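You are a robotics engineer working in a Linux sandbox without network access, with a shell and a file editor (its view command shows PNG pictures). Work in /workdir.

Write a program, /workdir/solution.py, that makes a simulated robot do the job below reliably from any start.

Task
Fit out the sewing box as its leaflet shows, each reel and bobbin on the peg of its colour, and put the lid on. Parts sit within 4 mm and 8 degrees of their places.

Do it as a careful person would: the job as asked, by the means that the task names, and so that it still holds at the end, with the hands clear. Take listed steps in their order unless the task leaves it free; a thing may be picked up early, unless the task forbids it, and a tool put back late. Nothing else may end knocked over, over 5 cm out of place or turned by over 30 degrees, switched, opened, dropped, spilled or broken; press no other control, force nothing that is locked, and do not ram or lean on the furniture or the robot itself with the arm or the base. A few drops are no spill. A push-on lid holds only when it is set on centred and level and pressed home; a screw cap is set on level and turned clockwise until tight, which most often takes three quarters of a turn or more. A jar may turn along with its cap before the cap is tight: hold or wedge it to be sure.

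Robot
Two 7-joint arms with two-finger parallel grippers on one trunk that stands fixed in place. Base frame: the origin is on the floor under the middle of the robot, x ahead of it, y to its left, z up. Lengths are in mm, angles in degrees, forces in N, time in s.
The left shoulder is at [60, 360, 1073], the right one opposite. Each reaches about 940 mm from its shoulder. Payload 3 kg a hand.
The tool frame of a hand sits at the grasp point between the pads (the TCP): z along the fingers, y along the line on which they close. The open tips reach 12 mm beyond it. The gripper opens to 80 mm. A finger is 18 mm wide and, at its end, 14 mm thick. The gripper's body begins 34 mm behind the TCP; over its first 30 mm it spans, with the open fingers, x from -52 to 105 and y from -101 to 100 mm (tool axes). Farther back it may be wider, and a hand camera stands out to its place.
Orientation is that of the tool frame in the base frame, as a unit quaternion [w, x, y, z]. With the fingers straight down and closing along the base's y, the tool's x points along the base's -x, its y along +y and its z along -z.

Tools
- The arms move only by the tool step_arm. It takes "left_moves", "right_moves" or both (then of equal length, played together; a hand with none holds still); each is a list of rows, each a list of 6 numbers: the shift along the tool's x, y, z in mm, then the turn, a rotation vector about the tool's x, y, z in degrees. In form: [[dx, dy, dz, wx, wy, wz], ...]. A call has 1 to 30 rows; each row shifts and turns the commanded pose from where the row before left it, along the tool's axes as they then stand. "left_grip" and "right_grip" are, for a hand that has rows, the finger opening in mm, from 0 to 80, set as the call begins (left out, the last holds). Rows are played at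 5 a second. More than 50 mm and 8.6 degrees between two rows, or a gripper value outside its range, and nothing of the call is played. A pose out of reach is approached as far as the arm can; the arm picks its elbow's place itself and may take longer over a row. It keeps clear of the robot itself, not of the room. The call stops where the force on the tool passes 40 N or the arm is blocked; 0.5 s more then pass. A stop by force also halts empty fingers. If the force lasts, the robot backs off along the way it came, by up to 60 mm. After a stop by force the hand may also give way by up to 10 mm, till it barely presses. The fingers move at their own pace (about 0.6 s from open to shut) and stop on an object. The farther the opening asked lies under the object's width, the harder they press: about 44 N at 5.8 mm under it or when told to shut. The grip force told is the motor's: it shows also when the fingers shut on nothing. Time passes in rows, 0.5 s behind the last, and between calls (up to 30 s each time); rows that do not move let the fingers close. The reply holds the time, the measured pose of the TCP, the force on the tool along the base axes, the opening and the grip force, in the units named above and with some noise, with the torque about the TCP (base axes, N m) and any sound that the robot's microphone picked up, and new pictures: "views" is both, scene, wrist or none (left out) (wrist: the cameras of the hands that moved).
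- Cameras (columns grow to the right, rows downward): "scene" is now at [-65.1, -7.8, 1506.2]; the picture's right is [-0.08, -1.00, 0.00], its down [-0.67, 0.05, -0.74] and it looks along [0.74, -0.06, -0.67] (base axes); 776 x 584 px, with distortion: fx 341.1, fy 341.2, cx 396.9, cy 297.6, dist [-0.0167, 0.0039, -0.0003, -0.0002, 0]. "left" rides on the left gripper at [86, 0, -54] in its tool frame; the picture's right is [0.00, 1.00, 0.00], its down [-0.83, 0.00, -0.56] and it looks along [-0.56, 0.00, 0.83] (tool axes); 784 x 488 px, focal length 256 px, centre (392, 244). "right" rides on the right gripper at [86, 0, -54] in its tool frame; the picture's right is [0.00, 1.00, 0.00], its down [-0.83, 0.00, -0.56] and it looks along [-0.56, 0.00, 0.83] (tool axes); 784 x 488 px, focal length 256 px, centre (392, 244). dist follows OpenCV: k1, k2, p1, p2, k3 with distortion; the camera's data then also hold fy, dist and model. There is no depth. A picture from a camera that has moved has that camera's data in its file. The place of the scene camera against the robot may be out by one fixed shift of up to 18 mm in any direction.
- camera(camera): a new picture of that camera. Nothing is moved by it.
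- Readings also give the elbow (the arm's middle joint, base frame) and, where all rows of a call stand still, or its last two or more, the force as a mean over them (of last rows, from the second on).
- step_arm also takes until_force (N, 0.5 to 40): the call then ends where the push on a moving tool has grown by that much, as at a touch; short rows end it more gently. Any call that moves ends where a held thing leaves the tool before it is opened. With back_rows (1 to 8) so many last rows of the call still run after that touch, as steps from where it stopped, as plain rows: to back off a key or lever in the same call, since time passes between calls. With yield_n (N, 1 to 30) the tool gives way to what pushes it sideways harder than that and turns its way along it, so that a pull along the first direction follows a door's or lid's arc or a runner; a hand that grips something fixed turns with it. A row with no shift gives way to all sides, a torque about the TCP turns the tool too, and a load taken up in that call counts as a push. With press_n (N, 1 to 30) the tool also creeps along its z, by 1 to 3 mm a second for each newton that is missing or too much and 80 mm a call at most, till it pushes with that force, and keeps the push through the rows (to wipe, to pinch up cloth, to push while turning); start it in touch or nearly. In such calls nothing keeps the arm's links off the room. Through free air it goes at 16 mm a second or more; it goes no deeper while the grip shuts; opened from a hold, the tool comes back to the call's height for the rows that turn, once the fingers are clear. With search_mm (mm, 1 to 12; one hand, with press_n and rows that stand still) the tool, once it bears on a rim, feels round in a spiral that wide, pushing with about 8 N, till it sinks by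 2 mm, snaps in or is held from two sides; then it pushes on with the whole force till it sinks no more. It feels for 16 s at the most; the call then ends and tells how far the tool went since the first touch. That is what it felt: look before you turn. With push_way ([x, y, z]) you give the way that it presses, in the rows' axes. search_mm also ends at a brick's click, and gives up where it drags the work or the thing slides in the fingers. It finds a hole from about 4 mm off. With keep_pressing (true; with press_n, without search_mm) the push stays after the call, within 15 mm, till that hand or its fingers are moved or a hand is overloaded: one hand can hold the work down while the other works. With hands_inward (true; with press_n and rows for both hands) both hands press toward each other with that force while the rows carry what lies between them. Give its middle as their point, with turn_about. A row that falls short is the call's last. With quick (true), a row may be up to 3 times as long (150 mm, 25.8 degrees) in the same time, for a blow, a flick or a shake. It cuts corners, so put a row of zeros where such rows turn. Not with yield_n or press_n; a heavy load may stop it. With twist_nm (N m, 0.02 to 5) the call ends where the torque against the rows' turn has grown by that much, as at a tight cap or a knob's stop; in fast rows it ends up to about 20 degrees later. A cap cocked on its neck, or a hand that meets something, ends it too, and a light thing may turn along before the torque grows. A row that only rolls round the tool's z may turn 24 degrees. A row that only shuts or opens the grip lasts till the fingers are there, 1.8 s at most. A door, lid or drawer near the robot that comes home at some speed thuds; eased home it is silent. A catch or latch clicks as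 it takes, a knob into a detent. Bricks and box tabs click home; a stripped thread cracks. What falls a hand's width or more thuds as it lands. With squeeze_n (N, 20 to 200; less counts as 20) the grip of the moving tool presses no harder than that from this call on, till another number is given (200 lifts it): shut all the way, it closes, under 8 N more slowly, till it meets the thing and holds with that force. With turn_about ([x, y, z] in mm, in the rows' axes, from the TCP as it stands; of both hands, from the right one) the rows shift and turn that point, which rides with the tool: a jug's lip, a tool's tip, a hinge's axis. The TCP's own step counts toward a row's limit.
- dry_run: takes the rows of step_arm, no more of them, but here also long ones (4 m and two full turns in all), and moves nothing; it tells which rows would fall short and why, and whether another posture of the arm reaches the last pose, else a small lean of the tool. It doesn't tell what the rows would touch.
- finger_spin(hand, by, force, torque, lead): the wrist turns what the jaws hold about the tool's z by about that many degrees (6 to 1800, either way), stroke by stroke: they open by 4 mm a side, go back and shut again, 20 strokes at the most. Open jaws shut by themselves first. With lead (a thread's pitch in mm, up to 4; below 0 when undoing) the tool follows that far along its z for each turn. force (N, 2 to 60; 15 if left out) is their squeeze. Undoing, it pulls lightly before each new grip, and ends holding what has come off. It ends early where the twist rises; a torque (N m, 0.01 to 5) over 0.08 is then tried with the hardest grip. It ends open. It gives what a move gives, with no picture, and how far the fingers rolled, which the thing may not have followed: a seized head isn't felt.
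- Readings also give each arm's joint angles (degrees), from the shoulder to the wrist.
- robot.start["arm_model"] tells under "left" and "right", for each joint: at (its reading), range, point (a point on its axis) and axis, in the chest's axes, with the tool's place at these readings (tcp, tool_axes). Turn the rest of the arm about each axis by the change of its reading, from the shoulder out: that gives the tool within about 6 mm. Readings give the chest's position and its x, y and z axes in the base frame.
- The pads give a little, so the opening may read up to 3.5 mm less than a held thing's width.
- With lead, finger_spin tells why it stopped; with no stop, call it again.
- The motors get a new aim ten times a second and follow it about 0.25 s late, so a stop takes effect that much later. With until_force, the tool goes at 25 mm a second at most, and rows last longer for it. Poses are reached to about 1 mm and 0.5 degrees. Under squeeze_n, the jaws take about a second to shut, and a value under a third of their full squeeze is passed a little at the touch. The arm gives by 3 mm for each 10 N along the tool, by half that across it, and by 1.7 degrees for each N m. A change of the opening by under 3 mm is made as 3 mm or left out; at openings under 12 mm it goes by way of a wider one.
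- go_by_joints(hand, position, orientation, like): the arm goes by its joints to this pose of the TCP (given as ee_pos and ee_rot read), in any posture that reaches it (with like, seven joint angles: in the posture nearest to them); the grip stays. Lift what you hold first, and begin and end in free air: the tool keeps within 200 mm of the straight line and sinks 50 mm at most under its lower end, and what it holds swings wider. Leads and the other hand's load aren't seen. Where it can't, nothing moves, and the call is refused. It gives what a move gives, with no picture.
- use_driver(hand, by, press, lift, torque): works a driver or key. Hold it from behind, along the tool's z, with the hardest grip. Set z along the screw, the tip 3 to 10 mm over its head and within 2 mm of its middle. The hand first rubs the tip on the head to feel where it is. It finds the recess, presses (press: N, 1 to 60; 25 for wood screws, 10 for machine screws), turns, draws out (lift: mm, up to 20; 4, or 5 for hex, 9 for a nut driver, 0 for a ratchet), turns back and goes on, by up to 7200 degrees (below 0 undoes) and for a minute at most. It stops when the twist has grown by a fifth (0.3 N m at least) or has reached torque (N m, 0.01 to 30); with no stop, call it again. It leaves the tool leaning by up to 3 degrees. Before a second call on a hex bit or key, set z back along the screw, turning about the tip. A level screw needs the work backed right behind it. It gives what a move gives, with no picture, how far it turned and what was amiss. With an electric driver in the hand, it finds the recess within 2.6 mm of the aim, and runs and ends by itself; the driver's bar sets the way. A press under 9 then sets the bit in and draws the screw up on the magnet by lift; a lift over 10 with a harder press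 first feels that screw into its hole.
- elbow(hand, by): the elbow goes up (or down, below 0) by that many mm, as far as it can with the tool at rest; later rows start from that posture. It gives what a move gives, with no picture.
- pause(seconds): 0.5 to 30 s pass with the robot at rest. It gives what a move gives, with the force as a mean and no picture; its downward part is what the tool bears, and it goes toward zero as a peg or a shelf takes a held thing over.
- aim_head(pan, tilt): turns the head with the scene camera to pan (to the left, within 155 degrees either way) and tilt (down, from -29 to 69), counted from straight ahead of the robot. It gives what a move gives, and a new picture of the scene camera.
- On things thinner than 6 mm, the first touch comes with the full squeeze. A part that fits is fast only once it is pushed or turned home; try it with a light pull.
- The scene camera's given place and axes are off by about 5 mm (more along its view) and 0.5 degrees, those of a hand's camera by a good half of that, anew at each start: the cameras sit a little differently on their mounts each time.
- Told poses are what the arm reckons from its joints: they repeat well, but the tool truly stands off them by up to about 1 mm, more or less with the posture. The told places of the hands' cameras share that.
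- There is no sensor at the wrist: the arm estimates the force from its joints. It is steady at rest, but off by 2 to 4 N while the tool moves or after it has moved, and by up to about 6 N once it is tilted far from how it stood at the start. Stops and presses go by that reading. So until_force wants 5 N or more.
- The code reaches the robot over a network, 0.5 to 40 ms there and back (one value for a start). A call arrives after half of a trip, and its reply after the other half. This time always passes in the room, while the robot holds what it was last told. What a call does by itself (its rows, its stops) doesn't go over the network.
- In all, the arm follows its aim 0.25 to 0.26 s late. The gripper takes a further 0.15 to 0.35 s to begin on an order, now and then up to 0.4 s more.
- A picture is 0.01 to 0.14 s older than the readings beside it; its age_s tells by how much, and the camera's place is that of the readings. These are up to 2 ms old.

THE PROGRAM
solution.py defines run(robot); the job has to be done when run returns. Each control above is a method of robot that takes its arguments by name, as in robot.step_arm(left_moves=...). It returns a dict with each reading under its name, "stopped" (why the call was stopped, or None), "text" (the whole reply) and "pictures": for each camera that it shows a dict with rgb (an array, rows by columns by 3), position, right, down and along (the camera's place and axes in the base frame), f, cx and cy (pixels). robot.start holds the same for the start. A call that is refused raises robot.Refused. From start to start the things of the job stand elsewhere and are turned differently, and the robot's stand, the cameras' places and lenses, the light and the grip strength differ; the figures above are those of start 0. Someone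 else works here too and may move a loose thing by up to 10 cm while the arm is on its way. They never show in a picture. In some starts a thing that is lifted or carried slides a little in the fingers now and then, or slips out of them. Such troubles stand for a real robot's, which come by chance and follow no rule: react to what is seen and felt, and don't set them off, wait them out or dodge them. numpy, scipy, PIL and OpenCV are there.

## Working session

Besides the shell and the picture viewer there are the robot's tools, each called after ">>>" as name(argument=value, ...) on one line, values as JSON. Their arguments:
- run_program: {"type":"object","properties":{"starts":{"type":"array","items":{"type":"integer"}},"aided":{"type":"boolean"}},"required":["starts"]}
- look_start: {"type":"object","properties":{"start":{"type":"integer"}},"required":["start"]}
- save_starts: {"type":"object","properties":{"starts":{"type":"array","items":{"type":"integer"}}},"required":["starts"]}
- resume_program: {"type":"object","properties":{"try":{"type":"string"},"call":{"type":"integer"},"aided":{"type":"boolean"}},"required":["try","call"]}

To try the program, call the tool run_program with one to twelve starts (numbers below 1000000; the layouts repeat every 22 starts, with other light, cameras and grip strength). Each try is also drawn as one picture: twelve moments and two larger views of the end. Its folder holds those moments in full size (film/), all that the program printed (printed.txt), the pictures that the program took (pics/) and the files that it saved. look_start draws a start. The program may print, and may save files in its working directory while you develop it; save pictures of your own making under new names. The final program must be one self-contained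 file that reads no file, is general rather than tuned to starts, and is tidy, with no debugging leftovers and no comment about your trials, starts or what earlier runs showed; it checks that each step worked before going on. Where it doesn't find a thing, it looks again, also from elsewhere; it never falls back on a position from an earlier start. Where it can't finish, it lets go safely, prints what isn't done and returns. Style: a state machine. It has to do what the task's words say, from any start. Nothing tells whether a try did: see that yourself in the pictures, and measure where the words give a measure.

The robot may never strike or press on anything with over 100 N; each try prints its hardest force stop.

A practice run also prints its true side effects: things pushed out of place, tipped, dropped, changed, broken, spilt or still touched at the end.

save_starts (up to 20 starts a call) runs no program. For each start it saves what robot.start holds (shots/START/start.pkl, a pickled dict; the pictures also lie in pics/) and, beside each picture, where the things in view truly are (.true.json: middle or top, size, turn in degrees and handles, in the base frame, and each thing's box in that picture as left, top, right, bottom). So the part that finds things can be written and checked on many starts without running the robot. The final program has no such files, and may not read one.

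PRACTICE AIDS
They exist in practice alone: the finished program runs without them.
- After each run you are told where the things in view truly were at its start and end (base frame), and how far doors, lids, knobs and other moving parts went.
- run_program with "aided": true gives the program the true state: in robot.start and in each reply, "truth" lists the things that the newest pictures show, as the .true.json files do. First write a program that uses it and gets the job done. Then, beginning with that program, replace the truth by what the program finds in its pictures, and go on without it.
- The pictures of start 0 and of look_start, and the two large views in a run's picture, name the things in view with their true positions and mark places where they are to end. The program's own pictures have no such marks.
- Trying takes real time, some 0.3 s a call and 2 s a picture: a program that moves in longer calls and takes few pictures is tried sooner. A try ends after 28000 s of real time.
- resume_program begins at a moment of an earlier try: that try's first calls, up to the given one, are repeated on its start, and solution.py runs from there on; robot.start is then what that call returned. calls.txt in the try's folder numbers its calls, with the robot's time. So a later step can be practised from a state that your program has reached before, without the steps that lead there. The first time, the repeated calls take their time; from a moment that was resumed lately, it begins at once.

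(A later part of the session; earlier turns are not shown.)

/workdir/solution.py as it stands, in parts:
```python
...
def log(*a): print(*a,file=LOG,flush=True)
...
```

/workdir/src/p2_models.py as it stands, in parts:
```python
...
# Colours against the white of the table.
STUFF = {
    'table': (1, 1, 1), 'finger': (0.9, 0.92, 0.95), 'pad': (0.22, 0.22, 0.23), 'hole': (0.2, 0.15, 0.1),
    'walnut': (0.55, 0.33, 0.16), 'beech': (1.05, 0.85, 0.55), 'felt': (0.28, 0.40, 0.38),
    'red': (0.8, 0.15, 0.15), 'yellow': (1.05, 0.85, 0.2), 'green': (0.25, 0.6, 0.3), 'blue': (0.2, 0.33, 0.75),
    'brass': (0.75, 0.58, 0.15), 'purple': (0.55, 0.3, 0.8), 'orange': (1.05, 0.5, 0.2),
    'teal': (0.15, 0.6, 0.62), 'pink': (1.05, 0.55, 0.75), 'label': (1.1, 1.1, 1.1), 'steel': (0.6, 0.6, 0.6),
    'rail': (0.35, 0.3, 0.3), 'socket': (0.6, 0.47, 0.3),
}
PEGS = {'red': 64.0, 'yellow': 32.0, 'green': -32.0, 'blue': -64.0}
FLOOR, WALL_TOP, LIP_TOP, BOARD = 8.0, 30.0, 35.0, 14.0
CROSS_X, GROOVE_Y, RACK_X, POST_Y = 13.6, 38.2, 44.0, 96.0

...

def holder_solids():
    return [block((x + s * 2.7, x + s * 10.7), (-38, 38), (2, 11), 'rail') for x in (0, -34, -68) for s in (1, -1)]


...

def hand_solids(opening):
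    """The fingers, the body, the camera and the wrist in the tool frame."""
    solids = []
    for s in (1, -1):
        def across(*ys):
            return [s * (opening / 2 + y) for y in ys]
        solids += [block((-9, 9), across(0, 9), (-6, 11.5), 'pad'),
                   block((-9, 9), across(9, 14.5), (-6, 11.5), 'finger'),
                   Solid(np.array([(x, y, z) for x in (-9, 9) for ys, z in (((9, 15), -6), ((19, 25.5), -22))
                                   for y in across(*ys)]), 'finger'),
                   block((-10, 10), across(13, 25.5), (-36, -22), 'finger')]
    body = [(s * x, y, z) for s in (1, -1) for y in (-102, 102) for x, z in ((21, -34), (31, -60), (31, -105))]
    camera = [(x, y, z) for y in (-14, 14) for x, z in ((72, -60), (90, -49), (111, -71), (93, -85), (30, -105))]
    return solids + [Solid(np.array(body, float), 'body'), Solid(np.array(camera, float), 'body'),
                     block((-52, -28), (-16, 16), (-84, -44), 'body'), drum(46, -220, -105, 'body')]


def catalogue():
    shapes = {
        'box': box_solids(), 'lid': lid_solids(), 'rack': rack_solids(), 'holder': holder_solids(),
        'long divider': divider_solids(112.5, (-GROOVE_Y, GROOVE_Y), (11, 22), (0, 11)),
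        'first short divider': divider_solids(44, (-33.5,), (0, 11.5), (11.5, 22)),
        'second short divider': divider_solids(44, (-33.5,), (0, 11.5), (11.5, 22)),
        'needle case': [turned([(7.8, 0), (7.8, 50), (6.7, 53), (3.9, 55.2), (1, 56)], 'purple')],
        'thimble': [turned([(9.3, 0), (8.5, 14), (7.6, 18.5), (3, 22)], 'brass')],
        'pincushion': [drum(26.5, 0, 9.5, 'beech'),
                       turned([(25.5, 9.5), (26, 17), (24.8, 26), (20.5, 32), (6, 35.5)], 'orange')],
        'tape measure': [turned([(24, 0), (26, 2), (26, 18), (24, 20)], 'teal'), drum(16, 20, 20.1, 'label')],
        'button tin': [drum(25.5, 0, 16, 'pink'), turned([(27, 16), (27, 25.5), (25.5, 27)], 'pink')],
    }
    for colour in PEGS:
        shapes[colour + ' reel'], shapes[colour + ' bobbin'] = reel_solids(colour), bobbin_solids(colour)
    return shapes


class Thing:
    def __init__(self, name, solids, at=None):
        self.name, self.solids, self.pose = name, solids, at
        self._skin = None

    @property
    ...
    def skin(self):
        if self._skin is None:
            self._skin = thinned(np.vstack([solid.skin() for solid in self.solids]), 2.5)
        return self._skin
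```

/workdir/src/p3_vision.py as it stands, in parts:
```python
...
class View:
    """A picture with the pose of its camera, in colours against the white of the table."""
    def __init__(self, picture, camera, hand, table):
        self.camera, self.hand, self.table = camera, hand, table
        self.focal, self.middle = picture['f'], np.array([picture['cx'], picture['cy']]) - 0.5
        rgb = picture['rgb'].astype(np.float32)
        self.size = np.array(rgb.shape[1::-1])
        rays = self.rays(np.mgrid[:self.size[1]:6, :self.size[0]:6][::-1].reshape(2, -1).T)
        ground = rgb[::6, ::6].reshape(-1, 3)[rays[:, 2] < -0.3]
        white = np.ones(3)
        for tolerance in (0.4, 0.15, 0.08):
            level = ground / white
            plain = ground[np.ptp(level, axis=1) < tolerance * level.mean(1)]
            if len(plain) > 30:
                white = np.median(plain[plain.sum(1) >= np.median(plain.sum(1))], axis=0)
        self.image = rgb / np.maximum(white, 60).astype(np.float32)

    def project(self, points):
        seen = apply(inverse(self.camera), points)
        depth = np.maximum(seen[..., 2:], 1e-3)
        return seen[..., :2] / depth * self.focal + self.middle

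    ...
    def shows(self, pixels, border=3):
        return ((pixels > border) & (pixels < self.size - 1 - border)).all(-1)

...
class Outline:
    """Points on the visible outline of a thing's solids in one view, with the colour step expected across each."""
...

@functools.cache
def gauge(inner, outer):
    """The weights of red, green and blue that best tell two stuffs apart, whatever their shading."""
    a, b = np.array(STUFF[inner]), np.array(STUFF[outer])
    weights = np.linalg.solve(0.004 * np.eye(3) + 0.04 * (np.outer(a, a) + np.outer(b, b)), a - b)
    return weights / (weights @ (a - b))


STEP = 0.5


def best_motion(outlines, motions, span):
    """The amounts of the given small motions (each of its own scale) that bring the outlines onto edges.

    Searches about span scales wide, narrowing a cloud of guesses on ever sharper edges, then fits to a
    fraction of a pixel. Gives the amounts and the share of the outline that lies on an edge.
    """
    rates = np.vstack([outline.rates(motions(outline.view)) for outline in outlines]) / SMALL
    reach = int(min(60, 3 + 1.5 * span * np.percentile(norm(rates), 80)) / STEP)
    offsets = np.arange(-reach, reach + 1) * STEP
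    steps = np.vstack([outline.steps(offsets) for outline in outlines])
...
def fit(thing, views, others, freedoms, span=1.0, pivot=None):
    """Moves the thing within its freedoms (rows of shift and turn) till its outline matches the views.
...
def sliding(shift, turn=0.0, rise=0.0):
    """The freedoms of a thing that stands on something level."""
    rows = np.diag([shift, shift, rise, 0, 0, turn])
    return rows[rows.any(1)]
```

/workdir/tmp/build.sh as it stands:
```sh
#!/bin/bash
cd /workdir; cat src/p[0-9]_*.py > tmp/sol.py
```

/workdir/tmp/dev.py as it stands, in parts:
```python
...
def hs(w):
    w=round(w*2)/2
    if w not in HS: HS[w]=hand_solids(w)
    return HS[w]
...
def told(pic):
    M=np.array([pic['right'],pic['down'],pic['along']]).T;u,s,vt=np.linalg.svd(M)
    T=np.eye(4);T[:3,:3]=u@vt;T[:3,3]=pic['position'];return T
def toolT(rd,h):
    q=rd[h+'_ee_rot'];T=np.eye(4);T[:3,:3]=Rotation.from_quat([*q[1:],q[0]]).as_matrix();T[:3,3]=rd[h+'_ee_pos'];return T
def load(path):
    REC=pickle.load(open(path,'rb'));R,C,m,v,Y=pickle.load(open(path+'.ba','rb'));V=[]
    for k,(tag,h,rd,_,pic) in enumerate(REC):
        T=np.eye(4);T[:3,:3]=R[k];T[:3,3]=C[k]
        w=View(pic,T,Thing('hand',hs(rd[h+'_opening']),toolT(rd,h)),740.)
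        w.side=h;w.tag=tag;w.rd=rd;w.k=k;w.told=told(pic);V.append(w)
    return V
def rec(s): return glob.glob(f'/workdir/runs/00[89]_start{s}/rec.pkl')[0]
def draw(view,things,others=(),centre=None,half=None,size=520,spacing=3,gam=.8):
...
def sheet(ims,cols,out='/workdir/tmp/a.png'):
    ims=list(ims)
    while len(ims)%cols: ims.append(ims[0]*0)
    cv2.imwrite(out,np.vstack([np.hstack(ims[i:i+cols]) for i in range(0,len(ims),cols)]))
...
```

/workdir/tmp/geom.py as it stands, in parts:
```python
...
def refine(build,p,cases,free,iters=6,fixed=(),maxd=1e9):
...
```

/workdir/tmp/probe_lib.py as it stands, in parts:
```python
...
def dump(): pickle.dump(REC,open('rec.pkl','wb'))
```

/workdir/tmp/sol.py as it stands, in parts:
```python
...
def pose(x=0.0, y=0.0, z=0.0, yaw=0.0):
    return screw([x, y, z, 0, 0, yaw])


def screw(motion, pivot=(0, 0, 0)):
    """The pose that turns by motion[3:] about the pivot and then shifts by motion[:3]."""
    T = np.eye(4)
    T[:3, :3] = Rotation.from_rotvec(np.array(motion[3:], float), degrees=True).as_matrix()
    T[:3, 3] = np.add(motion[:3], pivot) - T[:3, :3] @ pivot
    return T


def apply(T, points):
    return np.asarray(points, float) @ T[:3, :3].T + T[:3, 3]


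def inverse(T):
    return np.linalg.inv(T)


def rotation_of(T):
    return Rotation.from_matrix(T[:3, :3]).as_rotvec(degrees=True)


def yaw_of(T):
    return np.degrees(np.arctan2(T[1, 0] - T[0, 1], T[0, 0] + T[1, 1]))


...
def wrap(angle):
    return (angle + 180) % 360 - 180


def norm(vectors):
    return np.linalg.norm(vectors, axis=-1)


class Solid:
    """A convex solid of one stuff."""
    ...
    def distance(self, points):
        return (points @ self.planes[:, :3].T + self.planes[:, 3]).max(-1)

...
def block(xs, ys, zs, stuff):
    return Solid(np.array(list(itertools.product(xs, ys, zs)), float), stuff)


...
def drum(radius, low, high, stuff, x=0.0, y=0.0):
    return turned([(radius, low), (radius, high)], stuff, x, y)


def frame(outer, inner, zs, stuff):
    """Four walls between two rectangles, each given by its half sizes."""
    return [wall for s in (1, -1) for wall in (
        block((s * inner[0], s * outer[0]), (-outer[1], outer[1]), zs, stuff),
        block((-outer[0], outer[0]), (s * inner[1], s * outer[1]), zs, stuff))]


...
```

```bash
cd /workdir; python - <<'E'
s=open('src/p2_models.py').read()
a=s.index("STUFF = {");b=s.index("PEGS =")
s=s[:a]+'''STUFF = {
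    'table': (0.85, 0.85, 0.85), 'label': (0.92, 0.92, 0.9), 'finger': (0.65, 0.65, 0.66), 'pad': (0.21, 0.21, 0.21),
    'walnut': (0.39, 0.27, 0.18), 'beech': (0.76, 0.63, 0.47), 'felt': (0.33, 0.41, 0.41), 'rail': (0.3, 0.23, 0.18),
    'hole': (0.17, 0.13, 0.1), 'socket': (0.3, 0.24, 0.17), 'brass': (0.64, 0.5, 0.2),
    'red': (0.62, 0.21, 0.21), 'yellow': (0.78, 0.65, 0.2), 'green': (0.23, 0.44, 0.29), 'blue': (0.22, 0.33, 0.59),
    'purple': (0.42, 0.28, 0.54), 'orange': (0.75, 0.4, 0.19), 'teal': (0.19, 0.43, 0.44), 'pink': (0.85, 0.5, 0.66),
}
'''+s[b:]
open('src/p2_models.py','w').write(s)
E
tmp/build.sh; cat > tmp/t.py <<'E'
from geom import *
def b_hand(p,w):
    so=[]
    for s in(1,-1):
        ac=lambda *ys:[s*(w/2+y) for y in ys]
        so+=[block((p.xb,p.xf),ac(p.y0,p.y1),(p.z0,p.z1),'pad'),block((p.xb,p.xf),ac(p.y1,p.y2),(p.z0,p.z1),'finger'),
         Solid(np.array([(x,y,z) for x in(p.xb,p.xf) for ys,z in(((p.y1,p.y3),p.z0),((p.y4,p.y5),p.z2)) for y in ac(*ys)]),'finger'),
         block((p.xb,p.xf),ac(p.y4,p.y5),(-40,p.z2),'finger'),block((p.xb,p.xf),ac(p.y6,p.y4),(-40,p.z3),'finger')]
    return so
P=dict(xb=-9,xf=9,y0=0,y1=9,y2=14.5,y3=15,y4=19,y5=25.5,y6=13,z0=-6,z1=11.5,z2=-22,z3=-23)
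V=load('runs/005_start0/rec.pkl')
cases=[]
# all views of a hand are moved to the frame of its first view's camera
for side in('left','right'):
    vs=[v for v in V if v.side==side];rel=np.mean([inverse(v.camera)@v.hand.pose for v in vs],0);u,_,vt=np.linalg.svd(rel[:3,:3]);rel[:3,:3]=u@vt
    for v in vs:
        w=round(v.rd[side+'_opening']/20)*20
        v.camera=pose(z=5000)@inverse(rel);v.hand=Thing('hand',[],pose(z=5000));v.w=w
    for w in(0,20,40,60,80): cases.append((Thing('hand',None,pose(z=5000)),[v for v in vs if v.w==w][:8],[],(w,)))
p=refine(b_hand,P,cases,[[1e-4,0,0,0,0,0]],iters=8)
sheet([draw(vs[-1],[t],size=440,centre=[0,a[0]/2+10,5000-8],half=85) for t,vs,_,a in (cases[0],cases[4],cases[6],cases[9])],4)
E
python tmp/t.py
```

```text
hand rms 0.46 w 0.18 xb=-9.00 xf=9.72 y0=0.35 y1=9.16 y2=14.00 y3=15.60 y4=15.55 y5=24.69 y6=12.23 z0=-6.15 z1=12.28 z2=-20.02 z3=-22.98 | [  -0.    0. 5000.]
```

View /workdir/tmp/a.png

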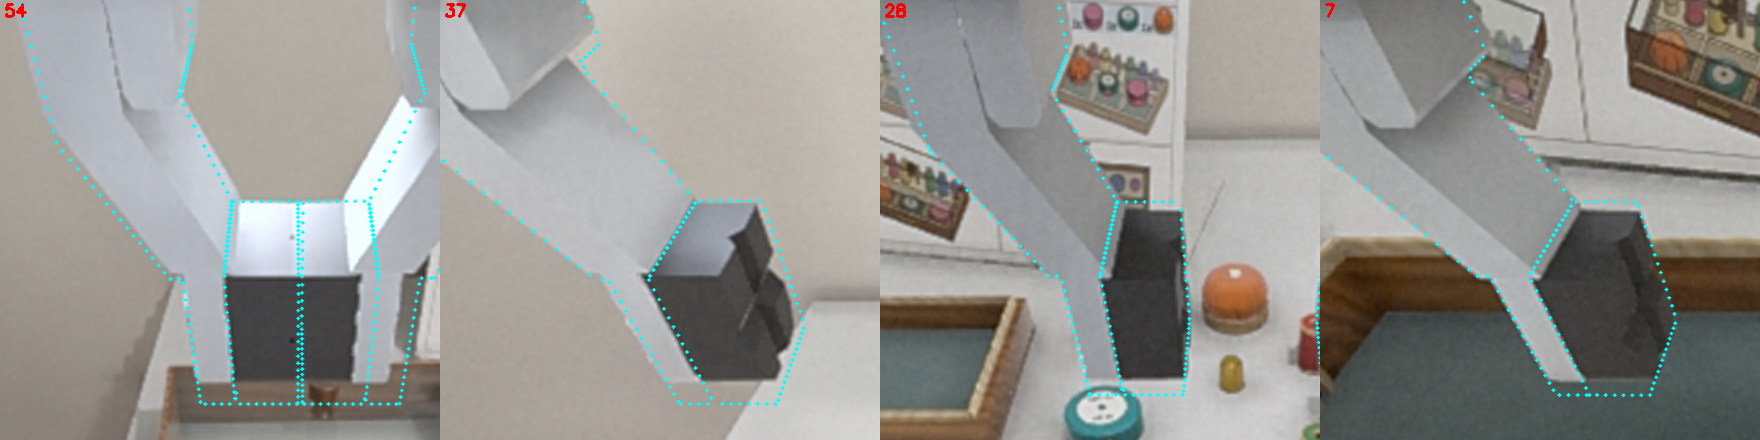

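```bash
cd /workdir; python - <<'E'
s=open('tmp/t.py').read()
s=s.replace("y1=9,y2=14.5,y3=15,y4=19,y5=25.5,y6=13,z0=-6,z1=11.5,z2=-22,z3=-23","y1=8.3,y2=13.5,y3=15,y4=16,y5=24.7,y6=12,z0=-6,z1=10,z2=-20,z3=-23").replace("xb=-9,","xb=-8,")
s=s.replace("p=refine(b_hand,P,cases,[[1e-4,0,0,0,0,0]],iters=8)","""for rep in range(2):
  for t,vs,_,a in cases:
    t.solids=b_hand(NS(**P),*a);fit(t,vs,[],np.eye(6)[:3]*1.5)
  P=refine(b_hand,P,cases,np.eye(6)[:3],iters=6,fixed=('xf','z0'))
print(np.array([t.place-[0,0,5000] for t,*_ in cases]).T)""")
open('tmp/t.py','w').write(s)
E
python tmp/t.py
```

```text
hand rms 0.35 w 0.38 xb=-9.95 y0=0.19 y1=8.67 y2=13.58 y3=14.27 y4=15.91 y5=25.42 y6=12.57 z1=9.95 z2=-22.66 z3=-23.61 | [  -2.72    1.1  5001.37]
hand rms 0.34 w 0.41 xb=-10.30 y0=0.18 y1=8.37 y2=13.27 y3=13.86 y4=16.12 y5=25.20 y6=12.30 z1=10.70 z2=-23.02 z3=-23.49 | [  -1.91    1.07 5001.15]
[[-1.91  1.78  1.44  1.36  1.32 -1.69  1.73  1.84  1.88  1.8 ]
 [ 1.07  1.23  1.15  1.13  1.11 -0.06 -0.02 -0.01 -0.01 -0.01]
 [ 1.15 -0.04  0.19  0.08 -0.03  2.45  1.08  0.87  0.68  0.59]]
```

View /workdir/tmp/a.png

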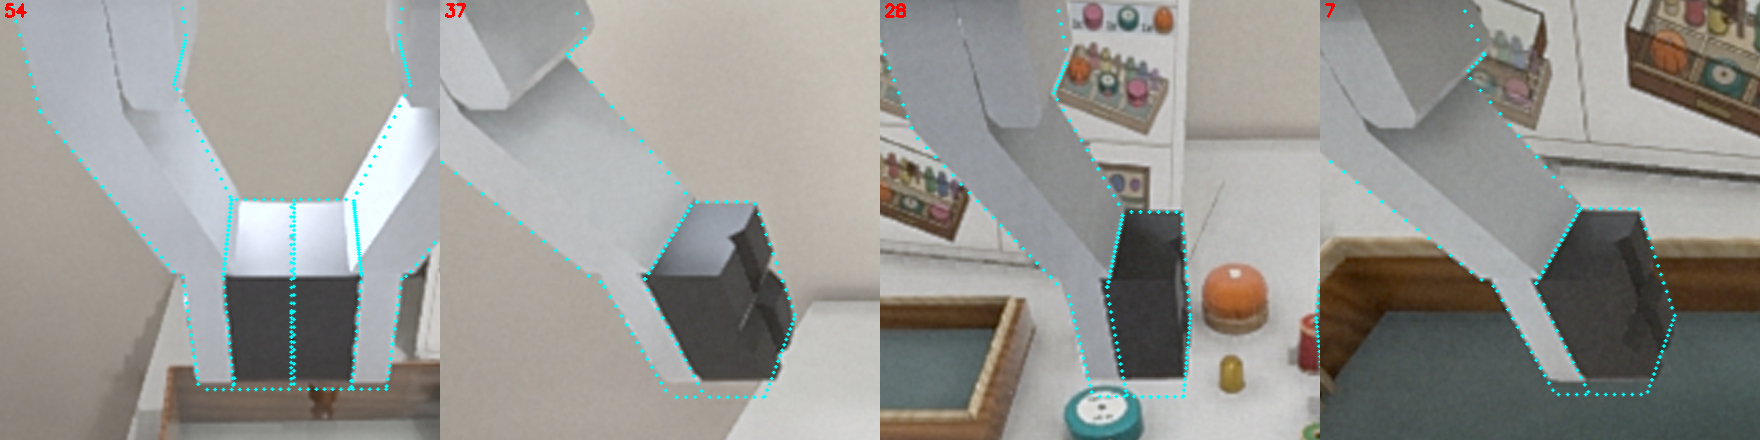

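```bash
cd /workdir; cat > tmp/hand.py <<'E'
from geom import *
def b_hand(p,w):
    so=[]
    for s in(1,-1):
        def prism(stuff,*levels): return Solid(np.array([(k*x,s*(w/2+y),z) for x,ys,z in levels for y in ys for k in(1,-1)]),stuff)
        so+=[prism('pad',(p.xt,(p.y0,p.y1),p.z0),(p.xe,(p.y0e,p.y1e),p.z1)),prism('finger',(p.xt,(p.y1,p.y2),p.z0),(p.xe,(p.y1e,p.y2e),p.z1)),
         prism('finger',(p.xt,(p.y1,p.y3),p.z0),(p.xs,(p.y4,p.y5),p.z2)),prism('finger',(p.xs,(p.y6,p.y5),p.z2),(p.xu,(p.y6,p.y7),-40))]
    return so
P=dict(xt=8,xe=7.5,xs=9.5,xu=10.5,y0=0,y0e=0,y1=8.6,y1e=8.4,y2=14,y2e=13.5,y3=15,y4=16.5,y5=25.4,y6=12.5,y7=25.5,z0=-5,z1=12,z2=-22)
E
cat > tmp/t.py <<'E'
from hand import *
V=load('runs/005_start0/rec.pkl')
cases=[]
for side in('left','right'):
    vs=[v for v in V if v.side==side];rel=np.mean([inverse(v.camera)@v.hand.pose for v in vs],0);u,_,vt=np.linalg.svd(rel[:3,:3]);rel[:3,:3]=u@vt
    for v in vs:
        v.camera=pose(z=5000)@inverse(rel);v.hand=Thing('hand',[],pose(z=5000));v.w=round(v.rd[side+'_opening']/20)*20
    for w in(20,40,60,80): cases.append((Thing('hand',None,pose(y=1.1*(side=='left'),z=5000)),[v for v in vs if v.w==w][:4],[],(w,)))
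for t,vs,_,a in cases:
    t.solids=b_hand(NS(**P),*a);fit(t,vs,[],np.eye(6)[:3]*1)
print(np.array([t.place-[0,0,5000] for t,*_ in cases]).T)
for rep in range(2):
  P=refine(b_hand,P,cases,np.eye(6)[:3],iters=6,fixed=('z1',))
print(np.array([t.place-[0,0,5000] for t,*_ in cases]).T)
sheet([draw(vs[-1],[t],size=440,centre=[0,a[0]/2+10,5000-8],half=85) for t,vs,_,a in (cases[0],cases[3],cases[4],cases[7])],4)
E
python tmp/t.py
```

```text
[[ 0.39  0.43  0.74  1.64  0.44  0.81  2.62 -0.61]
 [ 1.29  1.15  1.25  1.12 -0.   -0.05 -0.07 -0.09]
 [-0.35 -0.4  -0.77 -0.84  0.81  0.3   0.   -0.21]]
hand rms 0.34 w 0.47 xt=10.03 xe=6.96 xs=10.48 xu=9.37(±0.4) y0=0.30 y0e=-0.40 y1=8.41 y1e=10.13 y2=13.39 y2e=15.01 y3=13.87 y4=17.45 y5=25.02(±0.2) y6=11.80 y7=25.38(±0.4) z0=-4.19 z2=-21.97 | [   0.41    1.15 4998.68]
hand rms 0.32 w 0.48 xt=10.10 xe=7.03 xs=10.94 xu=9.53(±0.4) y0=0.24 y0e=-0.53 y1=8.19 y1e=9.97 y2=13.16 y2e=14.80 y3=13.67 y4=17.86 y5=24.47(±0.2) y6=11.47 y7=25.01(±0.4) z0=-4.07 z2=-21.85 | [   1.13    1.16 4998.01]
[[ 1.13  0.79  0.62  0.56  1.56  1.29  1.19  1.11]
 [ 1.16  1.14  1.12  1.1   0.02 -0.    0.   -0.02]
 [-1.99 -2.03 -2.03 -2.1  -1.3  -1.37 -1.46 -1.51]]
```

View /workdir/tmp/a.png

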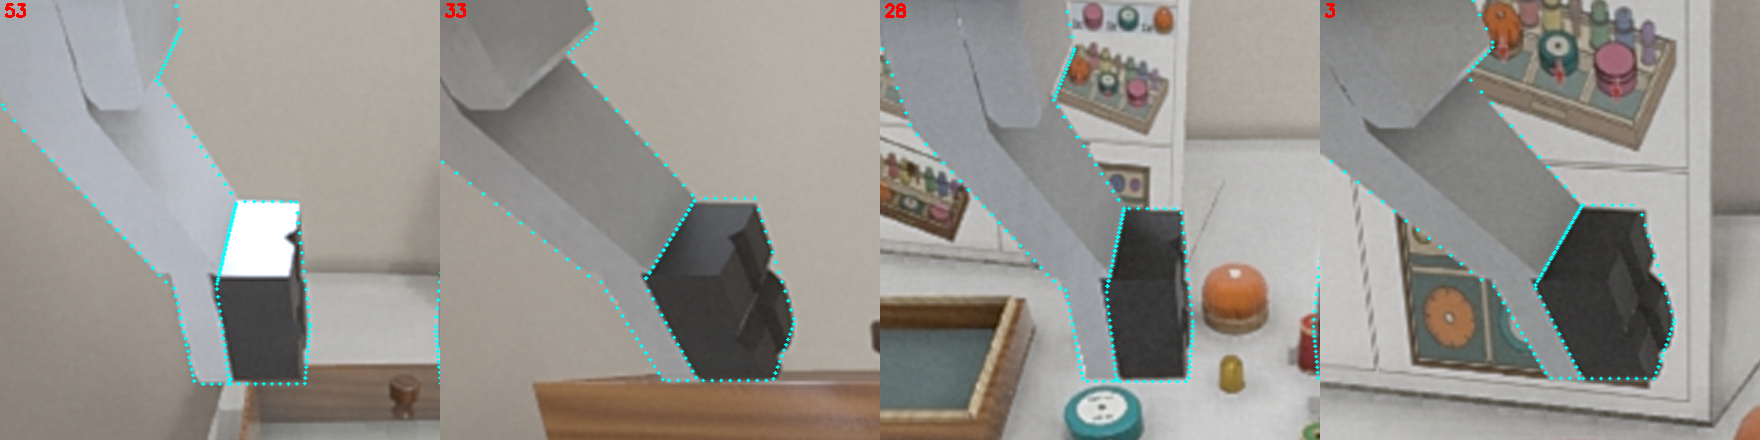

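```bash
cd /workdir; cat > tmp/cal.py <<'E'
from hand import *
P=dict(xt=10.1,xe=7.03,xs=10.9,xu=9.5,y0=0.24,y0e=-0.53,y1=8.19,y1e=9.97,y2=13.16,y2e=14.8,y3=13.67,y4=17.86,y5=24.47,y6=11.47,y7=25.01,z0=-4.07,z1=12,z2=-21.85)
N=np.eye(4);a=np.radians(34);N[:3,:3]=np.array([[0,1,0],[-np.cos(a),0,-np.sin(a)],[-np.sin(a),0,np.cos(a)]]).T;N[:3,3]=[86,0,-54]
R=[];CASES=[]
for s in range(22):
    V=load(rec(s))
    for side in('left','right'):
        vs=[v for v in V if v.side==side];ba=[v.camera for v in vs];tl=[v.hand.pose for v in vs]
        Z=pose(z=5000)
        for v in vs: v.camera=Z@N;v.w=round(v.rd[side+'_opening']/20)*20;v.hand=Thing('hand',b_hand(NS(**P),v.w),Z.copy())
        free=np.diag([3,3,3,.2,.2,.2]);H=Z.copy()
        for width in(1.5,.3,0,0):
            O=[Outline(v,v.hand,[]) for v in vs];piv=Z[:3,3]+[86,0,-54]
            mo=[screw(SMALL*f,piv) for f in free];am,sup,_=best_motion(O,lambda v:mo,width)
            H=screw(am@free,piv)@H
            for v in vs: v.hand.pose=H
        M=inverse(H)@Z@N   # camera in the tool frame
        D=[inverse(t@M)@b for t,b in zip(tl,ba)]
        rot=np.mean([N[:3,:3]@rotation_of(d) for d in D],0)
        A=np.vstack([np.c_[np.eye(3),t[:3,:3]] for t in tl]);y=np.concatenate([b[:3,3]-(t@M)[:3,3] for t,b in zip(tl,ba)])
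        x=np.linalg.lstsq(A,y,rcond=None)[0];tr=np.mean([rotation_of(inverse(t)@b@inverse(N)) for t,b in zip(tl,ba)],0)
        R.append(np.r_[M[:3,3]-N[:3,3],rotation_of(M@inverse(N)),tr,rot,x[3:],sup])
R=np.array(R);pickle.dump(R,open('tmp/cal.pkl','wb'))
print('shift | rot | BA rot | rot err | shift err(tool) | sup');print(R[:6]);print('mean',R.mean(0));print('std ',R.std(0));print('max ',np.abs(R-R.mean(0)).max(0))
E
time python tmp/cal.py
```

```text
shift | rot | BA rot | rot err | shift err(tool) | sup
[[-1.12 -0.23  6.82 -0.08 -0.1  -0.05 -0.09 -0.1  -0.11 -0.   -0.   -0.06  1.08  0.75 -1.69  0.81]
 [ 0.93  0.59  3.76  0.07 -0.75  0.07  0.19 -0.61  0.03  0.12  0.14 -0.04  0.69  0.44 -1.43  0.82]
 [-0.59  1.19  3.36  0.15 -0.09  0.07  0.13 -0.21  0.14 -0.02 -0.11  0.07  0.33  0.33 -1.52  0.77]
 [-1.74 -0.54  0.13  0.15 -0.29  0.08  0.15 -0.21 -0.01  0.01  0.08 -0.09  0.61 -0.94 -1.98  0.79]
 [ 0.48  0.24 -3.62 -0.13 -0.13  0.07 -0.12 -0.14  0.06  0.01 -0.01 -0.01  0.73  0.03 -0.57  0.71]
 [-0.36 -0.35 -2.18  0.1  -0.2   0.21 -0.02 -0.19  0.18 -0.12  0.01 -0.03  0.88 -0.23 -1.05  0.76]]
mean [-0.1  -0.47  1.48  0.02 -0.33  0.01  0.02 -0.28 -0.   -0.    0.05 -0.01  0.64 -0.04 -1.77  0.78]
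std  [2.33 1.55 3.39 0.12 0.2  0.15 0.15 0.2  0.19 0.07 0.1  0.09 0.28 0.45 0.65 0.04]
max  [ 6.38  4.51 10.19  0.29  0.46  0.38  0.29  0.49  0.5   0.16  0.24  0.26  0.75  1.29  1.86  0.09]
real	0m14.049s
user	0m21.716s
sys	0m0.279s
```

```bash
cd /workdir; python - <<'E'
s=open('src/p2_models.py').read()
a=s.index("def hand_solids");b=s.index("def catalogue")
s=s[:a]+'''@functools.cache
def hand_solids(opening):
    """The fingers, the body, the camera and the wrist in the tool frame."""
    solids = []
    for s in (1, -1):
        def prism(stuff, *levels):
            return Solid(np.array([(0.6 + k * half, s * (opening / 2 + y), z)
                                   for half, ys, z in levels for y in ys for k in (1, -1)]), stuff)
        solids += [prism('pad', (10.1, (0.2, 8.2), -5.8), (7.0, (-0.5, 10.0), 10.2)),
                   prism('finger', (10.1, (8.2, 13.2), -5.8), (7.0, (10.0, 14.8), 10.2)),
                   prism('finger', (10.1, (8.2, 13.7), -5.8), (10.9, (17.9, 24.5), -23.6)),
                   prism('finger', (10.9, (11.5, 24.5), -23.6), (9.5, (11.5, 25.0), -42)),
                   block((-9, 9), (s * opening / 2, s * (opening / 2 + 14.5)), (-6, 12), 'body')]
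    body = [(s * x, y, z) for s in (1, -1) for y in (-102, 102) for x, z in ((21, -34), (31, -60), (31, -105))]
    camera = [(x, y, z) for y in (-14, 14) for x, z in ((72, -60), (90, -49), (111, -71), (93, -85), (30, -105))]
    return solids + [Solid(np.array(body, float), 'body'), Solid(np.array(camera, float), 'body'),
                     block((-52, -28), (-16, 16), (-84, -44), 'body'), drum(46, -220, -105, 'body')]


'''+s[b:]
s=s.replace("drum(16, 20, 20.1, 'label')]","drum(16, 20, 20.1, 'label'),\n                         block((-28, -25), (-4, 4), (6, 14), 'finger')]")
open('src/p2_models.py','w').write(s)
E
cat > src/p4_finding.py <<'E'


# ---------------------------------------------------------------- finding things

CELL, CORNER, CELLS = 2.5, np.array([440.0, -640.0]), (250, 500)


def hue_and_saturation(rgb):
    a, b = (2 * rgb[..., 0] - rgb[..., 1] - rgb[..., 2]) / 6 ** 0.5, (rgb[..., 1] - rgb[..., 2]) / 2 ** 0.5
    return np.degrees(np.arctan2(b, a)), np.hypot(a, b) / (rgb.mean(-1) + 0.02)


def likeness(view, stuff):
    """For each pixel, how well its colour suits the stuff."""
    if stuff not in view.memo:
        if 'hue' not in view.memo:
            view.memo['hue'] = hue_and_saturation(cv2.GaussianBlur(view.image, (0, 0), 0.7))
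        hue, saturation = view.memo['hue']
        own_hue, own_saturation = map(float, hue_and_saturation(np.array(STUFF[stuff])))
        if own_saturation < 0.05:
            misfit = (saturation / 0.08) ** 4 + (np.maximum(0.5 - view.image[..., 1], 0) / 0.08) ** 2
        else:
            misfit = ((wrap(hue - own_hue) / (5 + 1.5 / own_saturation)) ** 2
                      + (np.log(saturation / own_saturation + 1e-3) / 0.4) ** 2)
        view.memo[stuff] = (255 * np.exp(-0.5 * misfit)).astype(np.uint8)
    return view.memo[stuff]


def unhidden(view):
    """The pixels that the hand leaves free."""
    if 'free' not in view.memo:
        free = np.full(view.size[::-1], 255, np.uint8)
        for solid in view.hand.solids:
            if solid.stuff != 'body':
                corners = view.project(apply(view.hand.pose, solid.corners))
                cv2.fillConvexPoly(free, cv2.convexHull(corners.astype(np.int32)), 0)
        free[-20:] = 0
        view.memo['free'] = cv2.erode(free, np.ones((5, 5)))
    return view.memo['free']


def plan_view(views, stuff, height):
    """A map of the level plane at this height: how much the views agree that the stuff is there."""
    total, weights = np.zeros(CELLS, np.float32), np.zeros(CELLS, np.float32)
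    column, row = np.meshgrid(np.arange(CELLS[1], dtype=np.float32), np.arange(CELLS[0], dtype=np.float32))
    for view in views:
        seen = inverse(view.camera)[:3] @ [[0, CELL, CORNER[0]], [CELL, 0, CORNER[1]], [0, 0, height], [0, 0, 1]]
        lens = np.array([[view.focal, 0, view.middle[0]], [0, view.focal, view.middle[1]], [0, 0, 1]])
        like, free = (cv2.warpPerspective(image, lens @ seen, CELLS[::-1], flags=cv2.WARP_INVERSE_MAP + 1)
                      for image in (likeness(view, stuff), unhidden(view)))
        x, y, depth = (float(a) * column + float(b) * row + float(c) for a, b, c in seen)
        weight = (free == 255) * (depth > 20) / (x * x + y * y + depth * depth + 200.0 ** 2)
        total += weight * like
        weights += weight
    return total / np.maximum(weights, 1e-12) / 255


def cells_of(points):
    return (np.asarray(points)[..., :2] - CORNER) / CELL


def stencils(thing, rest):
    """For the larger solids of a thing at rest: their stuff and height, and their footprint less its surround."""
    size = int(max(norm(apply(rest, solid.corners)[:, :2]).max() for solid in thing.solids) / CELL) + 8
    layers = {}
    for solid in thing.solids:
        corners = apply(rest, solid.corners)
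        low, high = corners[:, 2].min(), corners[:, 2].max()
        footprint = cv2.convexHull((16 * (corners[:, 1::-1] / CELL + size)).astype(np.int32))
        if (cv2.contourArea(footprint) * (CELL / 16) ** 2 > 130 and solid.stuff in thing.marks):
            level = round(high - min(5, (high - low) / 2))
            mask = layers.setdefault((solid.stuff, level), np.zeros((2 * size + 1,) * 2, np.uint8))
            cv2.fillConvexPoly(mask, footprint, 1, shift=4)
    for (stuff, level), mask in layers.items():
        ring = cv2.dilate(mask, np.ones((11, 11))) - cv2.dilate(mask, np.ones((3, 3)))
        yield stuff, level, (mask / mask.sum() - ring / ring.sum()).astype(np.float32)


def guesses(thing, views, rest, yaws, count):
    """The poses, the likeliest first, where the colours suit the thing as it rests on a level surface."""
    best, best_yaw = np.full(CELLS, -1.0, np.float32), np.zeros(CELLS)
    layers = [(plan_view(views, stuff, level), stencil) for stuff, level, stencil in stencils(thing, rest)]
    for yaw in yaws:
        score = 0
        for plan, stencil in layers:
            middle = (len(stencil) - 1) / 2
            stencil = cv2.warpAffine(stencil, cv2.getRotationMatrix2D((middle, middle), float(yaw), 1), stencil.shape)
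            score += cv2.filter2D(plan, -1, stencil, borderType=cv2.BORDER_CONSTANT) / len(layers)
        best_yaw[score > best] = yaw
        best = np.maximum(best, score)
    peaks = np.argwhere((best == cv2.dilate(best, np.ones((9, 9)))) & (best > 0.08))
    peaks = peaks[np.argsort(-best[tuple(peaks.T)])[:count]]
    return [pose(*(CORNER + CELL * peak), 0, best_yaw[tuple(peak)]) @ rest for peak in peaks]


def gap(points, things):
    """The least distance from the points to the things' solids; below 0 inside them."""
    least = np.inf
    for thing in things:
        local = apply(inverse(thing.pose), points)
        for solid in thing.solids:
            near = local[norm(local - solid.centre) < solid.radius + min(max(least, 0), 40)]
            if len(near):
                least = min(least, solid.distance(near).min())
    return least


def overlaps(thing, others):
    core = np.array([solid.centre + 0.5 * (corner - solid.centre) for solid in thing.solids for corner in solid.corners])
    return gap(apply(thing.pose, core), [other for other in others if other is not thing]) < 0.5


def nearest_views(views, point, count=4):
    def free(view):
        pixel = view.project(point)
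        return view.shows(pixel, 8) and unhidden(view)[int(pixel[1]), int(pixel[0])]
    return sorted(filter(free, views), key=lambda view: norm(view.camera[:3, 3] - point))[:count]


def search(thing, views, others, rests):
    """Looks for the thing in all of the views. Gives the best pose, and the share of its outline seen there."""
    best = (None, 0.0)
    for rest in rests:
        upright_round = thing.round and abs(rest[2, 2]) > 0.99
        length = np.ptp(thing.skin(), axis=0).max()
        yaws = [0] if upright_round else np.arange(0, 360 if thing.name == 'rack' else 180, min(600 / length, 15))
        tried = 0
        for guess in guesses(thing, views, rest, yaws, 30):
            trial = Thing(thing.name, thing.solids, guess)
            if overlaps(trial, others):
                continue
            near = nearest_views(views, trial.place)
            for flip in (0,) if upright_round or thing.name == 'rack' else (0, 180):
                trial.pose = screw([0, 0, 0, 0, 0, flip], guess[:3, 3]) @ guess
                support = fit(trial, near, others, sliding(3, 0 if upright_round else min(300 / length, 8)))
                if support > best[1] and not overlaps(trial, others):
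                    best = (trial.pose, support)
            tried += 1
            if tried == 4:
                break
    return best
E
python - <<'E'
s=open('/workdir/src/p3_vision.py').read()
s=s.replace("        self.camera, self.hand, self.table = camera, hand, table\n","        self.camera, self.hand, self.table, self.memo = camera, hand, table, {}\n")
open('/workdir/src/p3_vision.py','w').write(s)
s=open('/workdir/src/p2_models.py').read()
s=s.replace("""        self._skin = None
""","""        self.round = name.split()[-1] not in ('box', 'lid', 'rack', 'holder', 'divider')
        telling = {solid.stuff for solid in solids} - {'beech', 'label', 'hole', 'socket', 'finger'}
        self.marks = telling - {'walnut'} or telling or {'beech'}
        self._skin = None
""")
open('/workdir/src/p2_models.py','w').write(s)
E
tmp/build.sh; cat >> tmp/dev.py <<'E'
def calib(REC,side):
    E=[r for r in REC if r[1]==side];N=inverse(toolT(E[0][2],side))@told(E[0][4]);Z=pose(z=5000)
    vs=[View(r[4],Z@N,None,740.) for r in E if r[2][side+'_opening']>79];H=Thing('hand',hand_solids(80),Z.copy())
    for v in vs: v.hand=H
    fit(H,vs,[],np.diag([3,3,3,.2,.2,.2]),1.5,Z[:3,3]+N[:3,3])
    return N,inverse(H.pose)@Z@N
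def loadf(path):
    REC=pickle.load(open(path,'rb'));K={h:calib(REC,h) for h in('left','right')};V=[]
    for k,(tag,h,rd,_,pic) in enumerate(REC):
        N,M=K[h];T=told(pic)@inverse(N);T[:3,3]=rd[h+'_ee_pos']
        w=View(pic,T@M,Thing('hand',hs(rd[h+'_opening']),T),740.);w.side=h;w.tag=tag;w.rd=rd;w.k=k;V.append(w)
    return V
E
cat > tmp/det.py <<'E'
from dev import *
C=catalogue();PP=pickle.load(open('tmp/poses22.pkl','rb'));OUT={}
order=['box','lid','rack','long divider','first short divider','second short divider','button tin','tape measure','pincushion','needle case']+[c+' reel' for c in PEGS]+['thimble']+[c+' bobbin' for c in PEGS]
for s in map(int,sys.argv[1:]):
    t0=time.time();V=[v for v in loadf(rec(s)) if v.tag in('s0','s1','s2','s4')];K=[];o=[];sups={}
    for n in order:
        t=Thing(n,C[n]);p,sup=search(t,V,K,[pose(z=744 if 'div' in n else 740)])
        if p is None: o.append((n,'none'));continue
        t.pose=p;K.append(t);sups[n]=sup
        if n in PP[s]:
            ref=[PP[s][m] for m in PP[s] if m==n or('short' in n and 'short' in m)];r=min(ref,key=lambda r:norm(r[:3,3]-t.place))
            e=norm(r[:3,3]-t.place);a=0 if t.round else wrap(yaw_of(p)-yaw_of(r))
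            if e>3 or abs(a)>2: o.append((n,round(e,1),round(a),round(sup,2)))
    print(s,round(time.time()-t0),o,'weak',{n:round(float(x),2) for n,x in sups.items() if x<.62},flush=True)
    pickle.dump({t.name:t.pose for t in K},open(f'tmp/det{s}.pkl','wb'))
E
export OMP_NUM_THREADS=1; (python tmp/det.py 0 1 2 3 4 5 6 7 8 9 10 > tmp/d1.log 2>&1 & python tmp/det.py 11 12 13 14 15 16 17 18 19 20 21 > tmp/d2.log 2>&1; wait); cat tmp/d1.log tmp/d2.log | sed 's/np.float64//g' | cut -c1-330
```

```text
0 13 [('long divider', (1.6), 180, (0.71)), ('first short divider', (769.5), -3, (0.39)), ('second short divider', (3.7), -5, (0.38)), ('pincushion', (7.6), 0, (0.34)), ('red reel', (325.1), 0, (0.24))] weak {'first short divider': 0.39, 'second short divider': 0.38, 'pincushion': 0.34, 'red reel': 0.24}
1 13 [('long divider', (0.2), -180, (0.72)), ('first short divider', (843.9), -3, (0.46)), ('second short divider', (695.2), -3, (0.44)), ('pincushion', (9.0), 0, (0.41))] weak {'first short divider': 0.46, 'second short divider': 0.44, 'pincushion': 0.41}
2 13 [('first short divider', (861.5), 4, (0.47)), ('red reel', (9.4), 0, (0.2))] weak {'first short divider': 0.47, 'second short divider': 0.46, 'red reel': 0.2}
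3 13 [('long divider', (1.7), 180, (0.69)), ('first short divider', (1.3), 180, (0.59)), ('pincushion', (7.9), 0, (0.38))] weak {'first short divider': 0.59, 'second short divider': 0.56, 'pincushion': 0.38}
4 13 [('long divider', (1.3), 180, (0.67)), ('first short divider', (0.8), -180, (0.43)), ('second short divider', (7.2), 0, (0.27)), ('pincushion', (9.9), 0, (0.36))] weak {'first short divider': 0.43, 'second short divider': 0.27, 'pincushion': 0.36}
5 12 [('second short divider', (7.1), 0, (0.45))] weak {'lid': 0.61, 'first short divider': 0.49, 'second short divider': 0.45}
6 13 [('second short divider', (741.1), 171, (0.39)), ('pincushion', (7.8), 0, (0.35))] weak {'first short divider': 0.44, 'second short divider': 0.39, 'pincushion': 0.35, 'needle case': 0.6}
7 13 [('first short divider', (1.2), 180, (0.51)), ('second short divider', (831.5), -177, (0.49)), ('pincushion', (7.9), 0, (0.39))] weak {'first short divider': 0.51, 'second short divider': 0.49, 'pincushion': 0.39}
8 13 [('first short divider', (2.8), -180, (0.43)), ('second short divider', (5.9), -180, (0.39)), ('green reel', (21.6), 0, (0.14))] weak {'first short divider': 0.43, 'second short divider': 0.39, 'green reel': 0.14}
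9 13 [('long divider', (1.6), 180, (0.79)), ('first short divider', (825.8), -159, (0.47)), ('second short divider', (1.5), 180, (0.46)), ('pincushion', (9.6), 0, (0.39)), ('green reel', (8.0), 0, (0.17))] weak {'first short divider': 0.47, 'second short divider': 0.46, 'pincushion': 0.39, 'needle case': 0.58, 'green reel': 0.17
10 14 [('long divider', (4.1), 0, (0.62)), ('first short divider', (1.0), 180, (0.69)), ('second short divider', (630.7), -174, (0.44)), ('pincushion', (7.5), 0, (0.37))] weak {'long divider': 0.62, 'second short divider': 0.44, 'pincushion': 0.37}
11 13 [('first short divider', (752.5), 13, (0.43)), ('second short divider', (839.3), 13, (0.48))] weak {'rack': 0.54, 'first short divider': 0.43, 'second short divider': 0.48}
12 13 [('long divider', (1.1), 180, (0.65)), ('second short divider', (868.8), -152, (0.48))] weak {'first short divider': 0.54, 'second short divider': 0.48}
13 13 [('long divider', (0.5), 180, (0.66)), ('second short divider', (695.6), 143, (0.44)), ('pincushion', (6.4), 0, (0.36)), ('green reel', (19.4), 0, (0.15))] weak {'first short divider': 0.56, 'second short divider': 0.44, 'pincushion': 0.36, 'green reel': 0.15}
14 13 [] weak {'long divider': 0.61, 'first short divider': 0.62, 'second short divider': 0.49}
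15 13 [('first short divider', (5.4), -1, (0.44)), ('second short divider', (4.7), -5, (0.36)), ('pincushion', (7.6), 0, (0.33))] weak {'first short divider': 0.44, 'second short divider': 0.36, 'pincushion': 0.33}
16 13 [('first short divider', (1.5), 180, (0.58)), ('second short divider', (5.7), 180, (0.47)), ('green reel', (159.3), 0, (0.9))] weak {'first short divider': 0.58, 'second short divider': 0.47}
17 12 [('first short divider', (2.4), -180, (0.6)), ('blue reel', (6.4), 0, (0.18))] weak {'first short divider': 0.6, 'second short divider': 0.51, 'blue reel': 0.18}
18 13 [('long divider', (2.3), 180, (0.69)), ('first short divider', (1.0), -180, (0.65)), ('second short divider', (4.7), 180, (0.48)), ('blue reel', (154.7), 0, (0.11)), ('blue bobbin', (151.9), 0, (0.41))] weak {'second short divider': 0.48, 'needle case': 0.58, 'blue reel': 0.11, 'blue bobbin': 0.41}
19 13 [('long divider', (2.2), 180, (0.7)), ('green reel', (9.0), 0, (0.19))] weak {'second short divider': 0.51, 'green reel': 0.19}
20 13 [('long divider', (1.2), 180, (0.63)), ('first short divider', (3.3), 0, (0.55)), ('second short divider', (7.0), -179, (0.44)), ('pincushion', (8.9), 0, (0.33))] weak {'first short divider': 0.55, 'second short divider': 0.44, 'pincushion': 0.33, 'needle case': 0.53}
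21 14 [('long divider', (339.1), 14, (0.89)), ('first short divider', (81.4), 0, (0.66)), ('second short divider', (73.1), 180, (0.65)), ('pincushion', (9.7), 0, (0.35)), ('red reel', (5.3), 0, (0.24))] weak {'pincushion': 0.35, 'red reel': 0.24}
```

```bash
cd /workdir; python - <<'E'
s=open('src/p4_finding.py').read()
a=s.index("def stencils");b=s.index("def guesses")
s=s[:a]+'''def stencils(thing, rest):
    """Level cuts through the larger solids of a thing at rest: their stuff, their height, and their shape
    less its surround."""
    size = int(max(norm(apply(rest, solid.corners)[:, :2]).max() for solid in thing.solids) / CELL) + 8
    grid = np.mgrid[-size:size + 1, -size:size + 1].transpose(1, 2, 0) * CELL + 0.01
    layers = {}
    for solid in thing.solids:
        heights = apply(rest, solid.corners)[:, 2]
        for share in (0.2, 0.8) if np.ptp(heights) > 9 else (0.8,):
            level = heights.min() + share * np.ptp(heights)
            cut = solid.distance(apply(inverse(rest), np.dstack([grid, np.full(grid.shape[:2], level)]))) < 0
            if solid.stuff in thing.marks and cut.sum() * CELL ** 2 > 100:
                key = (solid.stuff, round(level / 3) * 3)
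                layers[key] = layers.get(key, False) | cut
    for (stuff, level), mask in layers.items():
        mask = mask.astype(np.uint8)
        ring = cv2.dilate(mask, np.ones((9, 9))) - cv2.dilate(mask, np.ones((3, 3)))
        yield stuff, level, (mask / mask.sum() - ring / ring.sum()).astype(np.float32)


'''+s[b:]
s=s.replace("360 if thing.name == 'rack' else 180","360 if thing.sided else 180").replace("upright_round or thing.name == 'rack' else","upright_round or thing.sided else")
s=s.replace("CELL, CORNER, CELLS = 2.5, np.array([440.0, -640.0]), (250, 500)","CELL, CORNER, CELLS = 2.5, np.array([440.0, -640.0]), (232, 500)")
open('src/p4_finding.py','w').write(s)
s=open('src/p2_models.py').read()
s=s.replace("        telling =","        self.sided = name in ('rack', 'holder')\n        telling =").replace("'socket', 'finger'}","'socket', 'finger', 'rail'}")
s=s.replace('''def holder_solids():
    return [block((x + s * 2.7, x + s * 10.7), (-38, 38), (2, 11), 'rail') for x in (0, -34, -68) for s in (1, -1)]
''','''def holder_solids(filled):
    solids = [block((x + s * 2.7, x + s * 10.7), (-38, 38), (2, 11), 'rail') for x in SLOTS.values() for s in (1, -1)]
    if filled:
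        solids += [block((x - 2.5, x + 2.5), (-half, half), (SLOT_FLOOR, SLOT_FLOOR + 22), 'beech')
                   for x, half in zip(SLOTS.values(), (112.5, 44, 44))]
    return solids
''').replace("'holder': holder_solids()","'holder': holder_solids(True)")
s=s.replace("CROSS_X, GROOVE_Y","SLOTS, SLOT_FLOOR = {'long divider': 34.0, 'first short divider': 0.0, 'second short divider': -34.0}, 4.0\nCROSS_X, GROOVE_Y",1)
open('src/p2_models.py','w').write(s)
s=open('tmp/det.py').read()
s=s.replace("'rack','long","'rack','holder','long")
s=s.replace("t=Thing(n,C[n]);p,sup=search(t,V,K,[pose(z=744 if 'div' in n else 740)])","""t=Thing(n,C[n])
        if n=='long divider':
            H=K[-1];H.solids=holder_solids(False);D={m:Thing(m,C[m],H.pose@pose(x,0,4)) for m,x in SLOTS.items()};K+=D.values()
        if 'div' in n:
            t=D[n];sup=fit(t,nearest_views(V,t.place),K,sliding(1,.5));p=t.pose;K.remove(t)
        else: p,sup=search(t,V,K,[pose(z=740)])""").replace("if n in PP[s]:","if n in PP[s] and n!='holder':")
open('tmp/det.py','w').write(s)
E
tmp/build.sh; cat > tmp/detall.sh <<'E'
export OMP_NUM_THREADS=1; (python tmp/det.py 0 1 2 3 4 5 6 7 8 9 10 > tmp/d1.log 2>&1 & python tmp/det.py 11 12 13 14 15 16 17 18 19 20 21 > tmp/d2.log 2>&1; wait); cat tmp/d1.log tmp/d2.log | sed 's/np.float64//g; s/ divider//g' | cut -c1-250
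E
bash tmp/detall.sh
```

```text
0 14 [] weak {}
1 14 [] weak {}
2 14 [] weak {}
3 14 [] weak {}
4 15 [] weak {}
5 14 [] weak {'lid': 0.61}
6 16 [] weak {'needle case': 0.6}
7 15 [] weak {}
8 16 [] weak {}
9 14 [] weak {'needle case': 0.58}
10 15 [] weak {}
11 14 [] weak {'rack': 0.54}
12 15 [] weak {}
13 14 [('green reel', (7.9), 0, (0.24))] weak {'first short': 0.6, 'green reel': 0.24}
14 14 [('long', (103.4), -180, (0.04)), ('first short', (0.6), -180, (0.9)), ('second short', (0.5), -180, (0.82))] weak {'lid': 0.13, 'holder': 0.43, 'long': 0.04}
15 15 [] weak {}
16 14 [('green reel', (159.3), 0, (0.9))] weak {}
17 16 [] weak {}
18 15 [] weak {'needle case': 0.59}
19 15 [('green reel', (284.6), 0, (0.23)), ('green bobbin', (283.8), 0, (0.43))] weak {'green reel': 0.23, 'green bobbin': 0.43}
20 15 [] weak {'needle case': 0.54}
21 15 [] weak {}
```

```bash
cd /workdir; cat > tmp/t.py <<'E'
from dev import *
C=catalogue();PP=pickle.load(open('tmp/poses22.pkl','rb'));ims=[]
for s,n in((13,'green reel'),(19,'green reel'),(14,'lid')):
    V=[v for v in loadf(rec(s)) if v.tag in('s0','s1','s2','s4')];D=pickle.load(open(f'tmp/det{s}.pkl','rb'))
    K=[Thing(m,C[m],p) for m,p in D.items() if m==('box') or (n!='lid' and 'bobbin' not in m and m!=n)]
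    t=Thing(n,C[n]);G=guesses(t,V,pose(z=740),[0] if n!='lid' else np.arange(0,180,2.5),5)
    print(s,PP[s].get(n,np.eye(4))[:2,3],[(g[:2,3],round(yaw_of(g)),overlaps(Thing(n,C[n],g),K)) for g in G])
    t.pose=G[0];nv=nearest_views(V,t.place);print([v.k for v in nv],fit(t,nv,K,sliding(3,0 if n!='lid' else 1.2)),t.place)
    ims+=[draw(v,[t],K,size=400) for v in nv[:3]]
    pv=plan_view(V,'green' if n!='lid' else 'walnut',770);ims.append(cv2.cvtColor(cv2.resize((pv[::-1,::-1]*255).astype('u1'),(400,400)),8))
sheet(ims,4)
E
python tmp/t.py
```

```text
13 [ 815.2  -397.38] [(array([ 805. , -392.5]), 0, False), (array([677.5, -67.5]), 0, np.True_), (array([ 595., -120.]), 0, np.False_)]
[3, 5, 1, 14] 0.2356687898089172 [ 808.74 -392.79  740.  ]
19 [ 800.16 -386.61] [(array([ 585., -205.]), 0, False), (array([ 790. , -382.5]), 0, False), (array([640., -30.]), 0, np.True_), (array([ 590. , -167.5]), 0, np.False_)]
[1, 5, 10, 4] 0.23183391003460208 [ 586.04 -199.11  740.  ]
14 [0. 0.] [(array([540. , 347.5]), 90, False), (array([ 540., -500.]), 0, False), (array([ 540., -435.]), 0, False), (array([540., 375.]), 88, False), (array([775., 270.]), 175, np.False_)]
[0, 5] 0.05413105413105413 [540.25 346.75 740.  ]
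```

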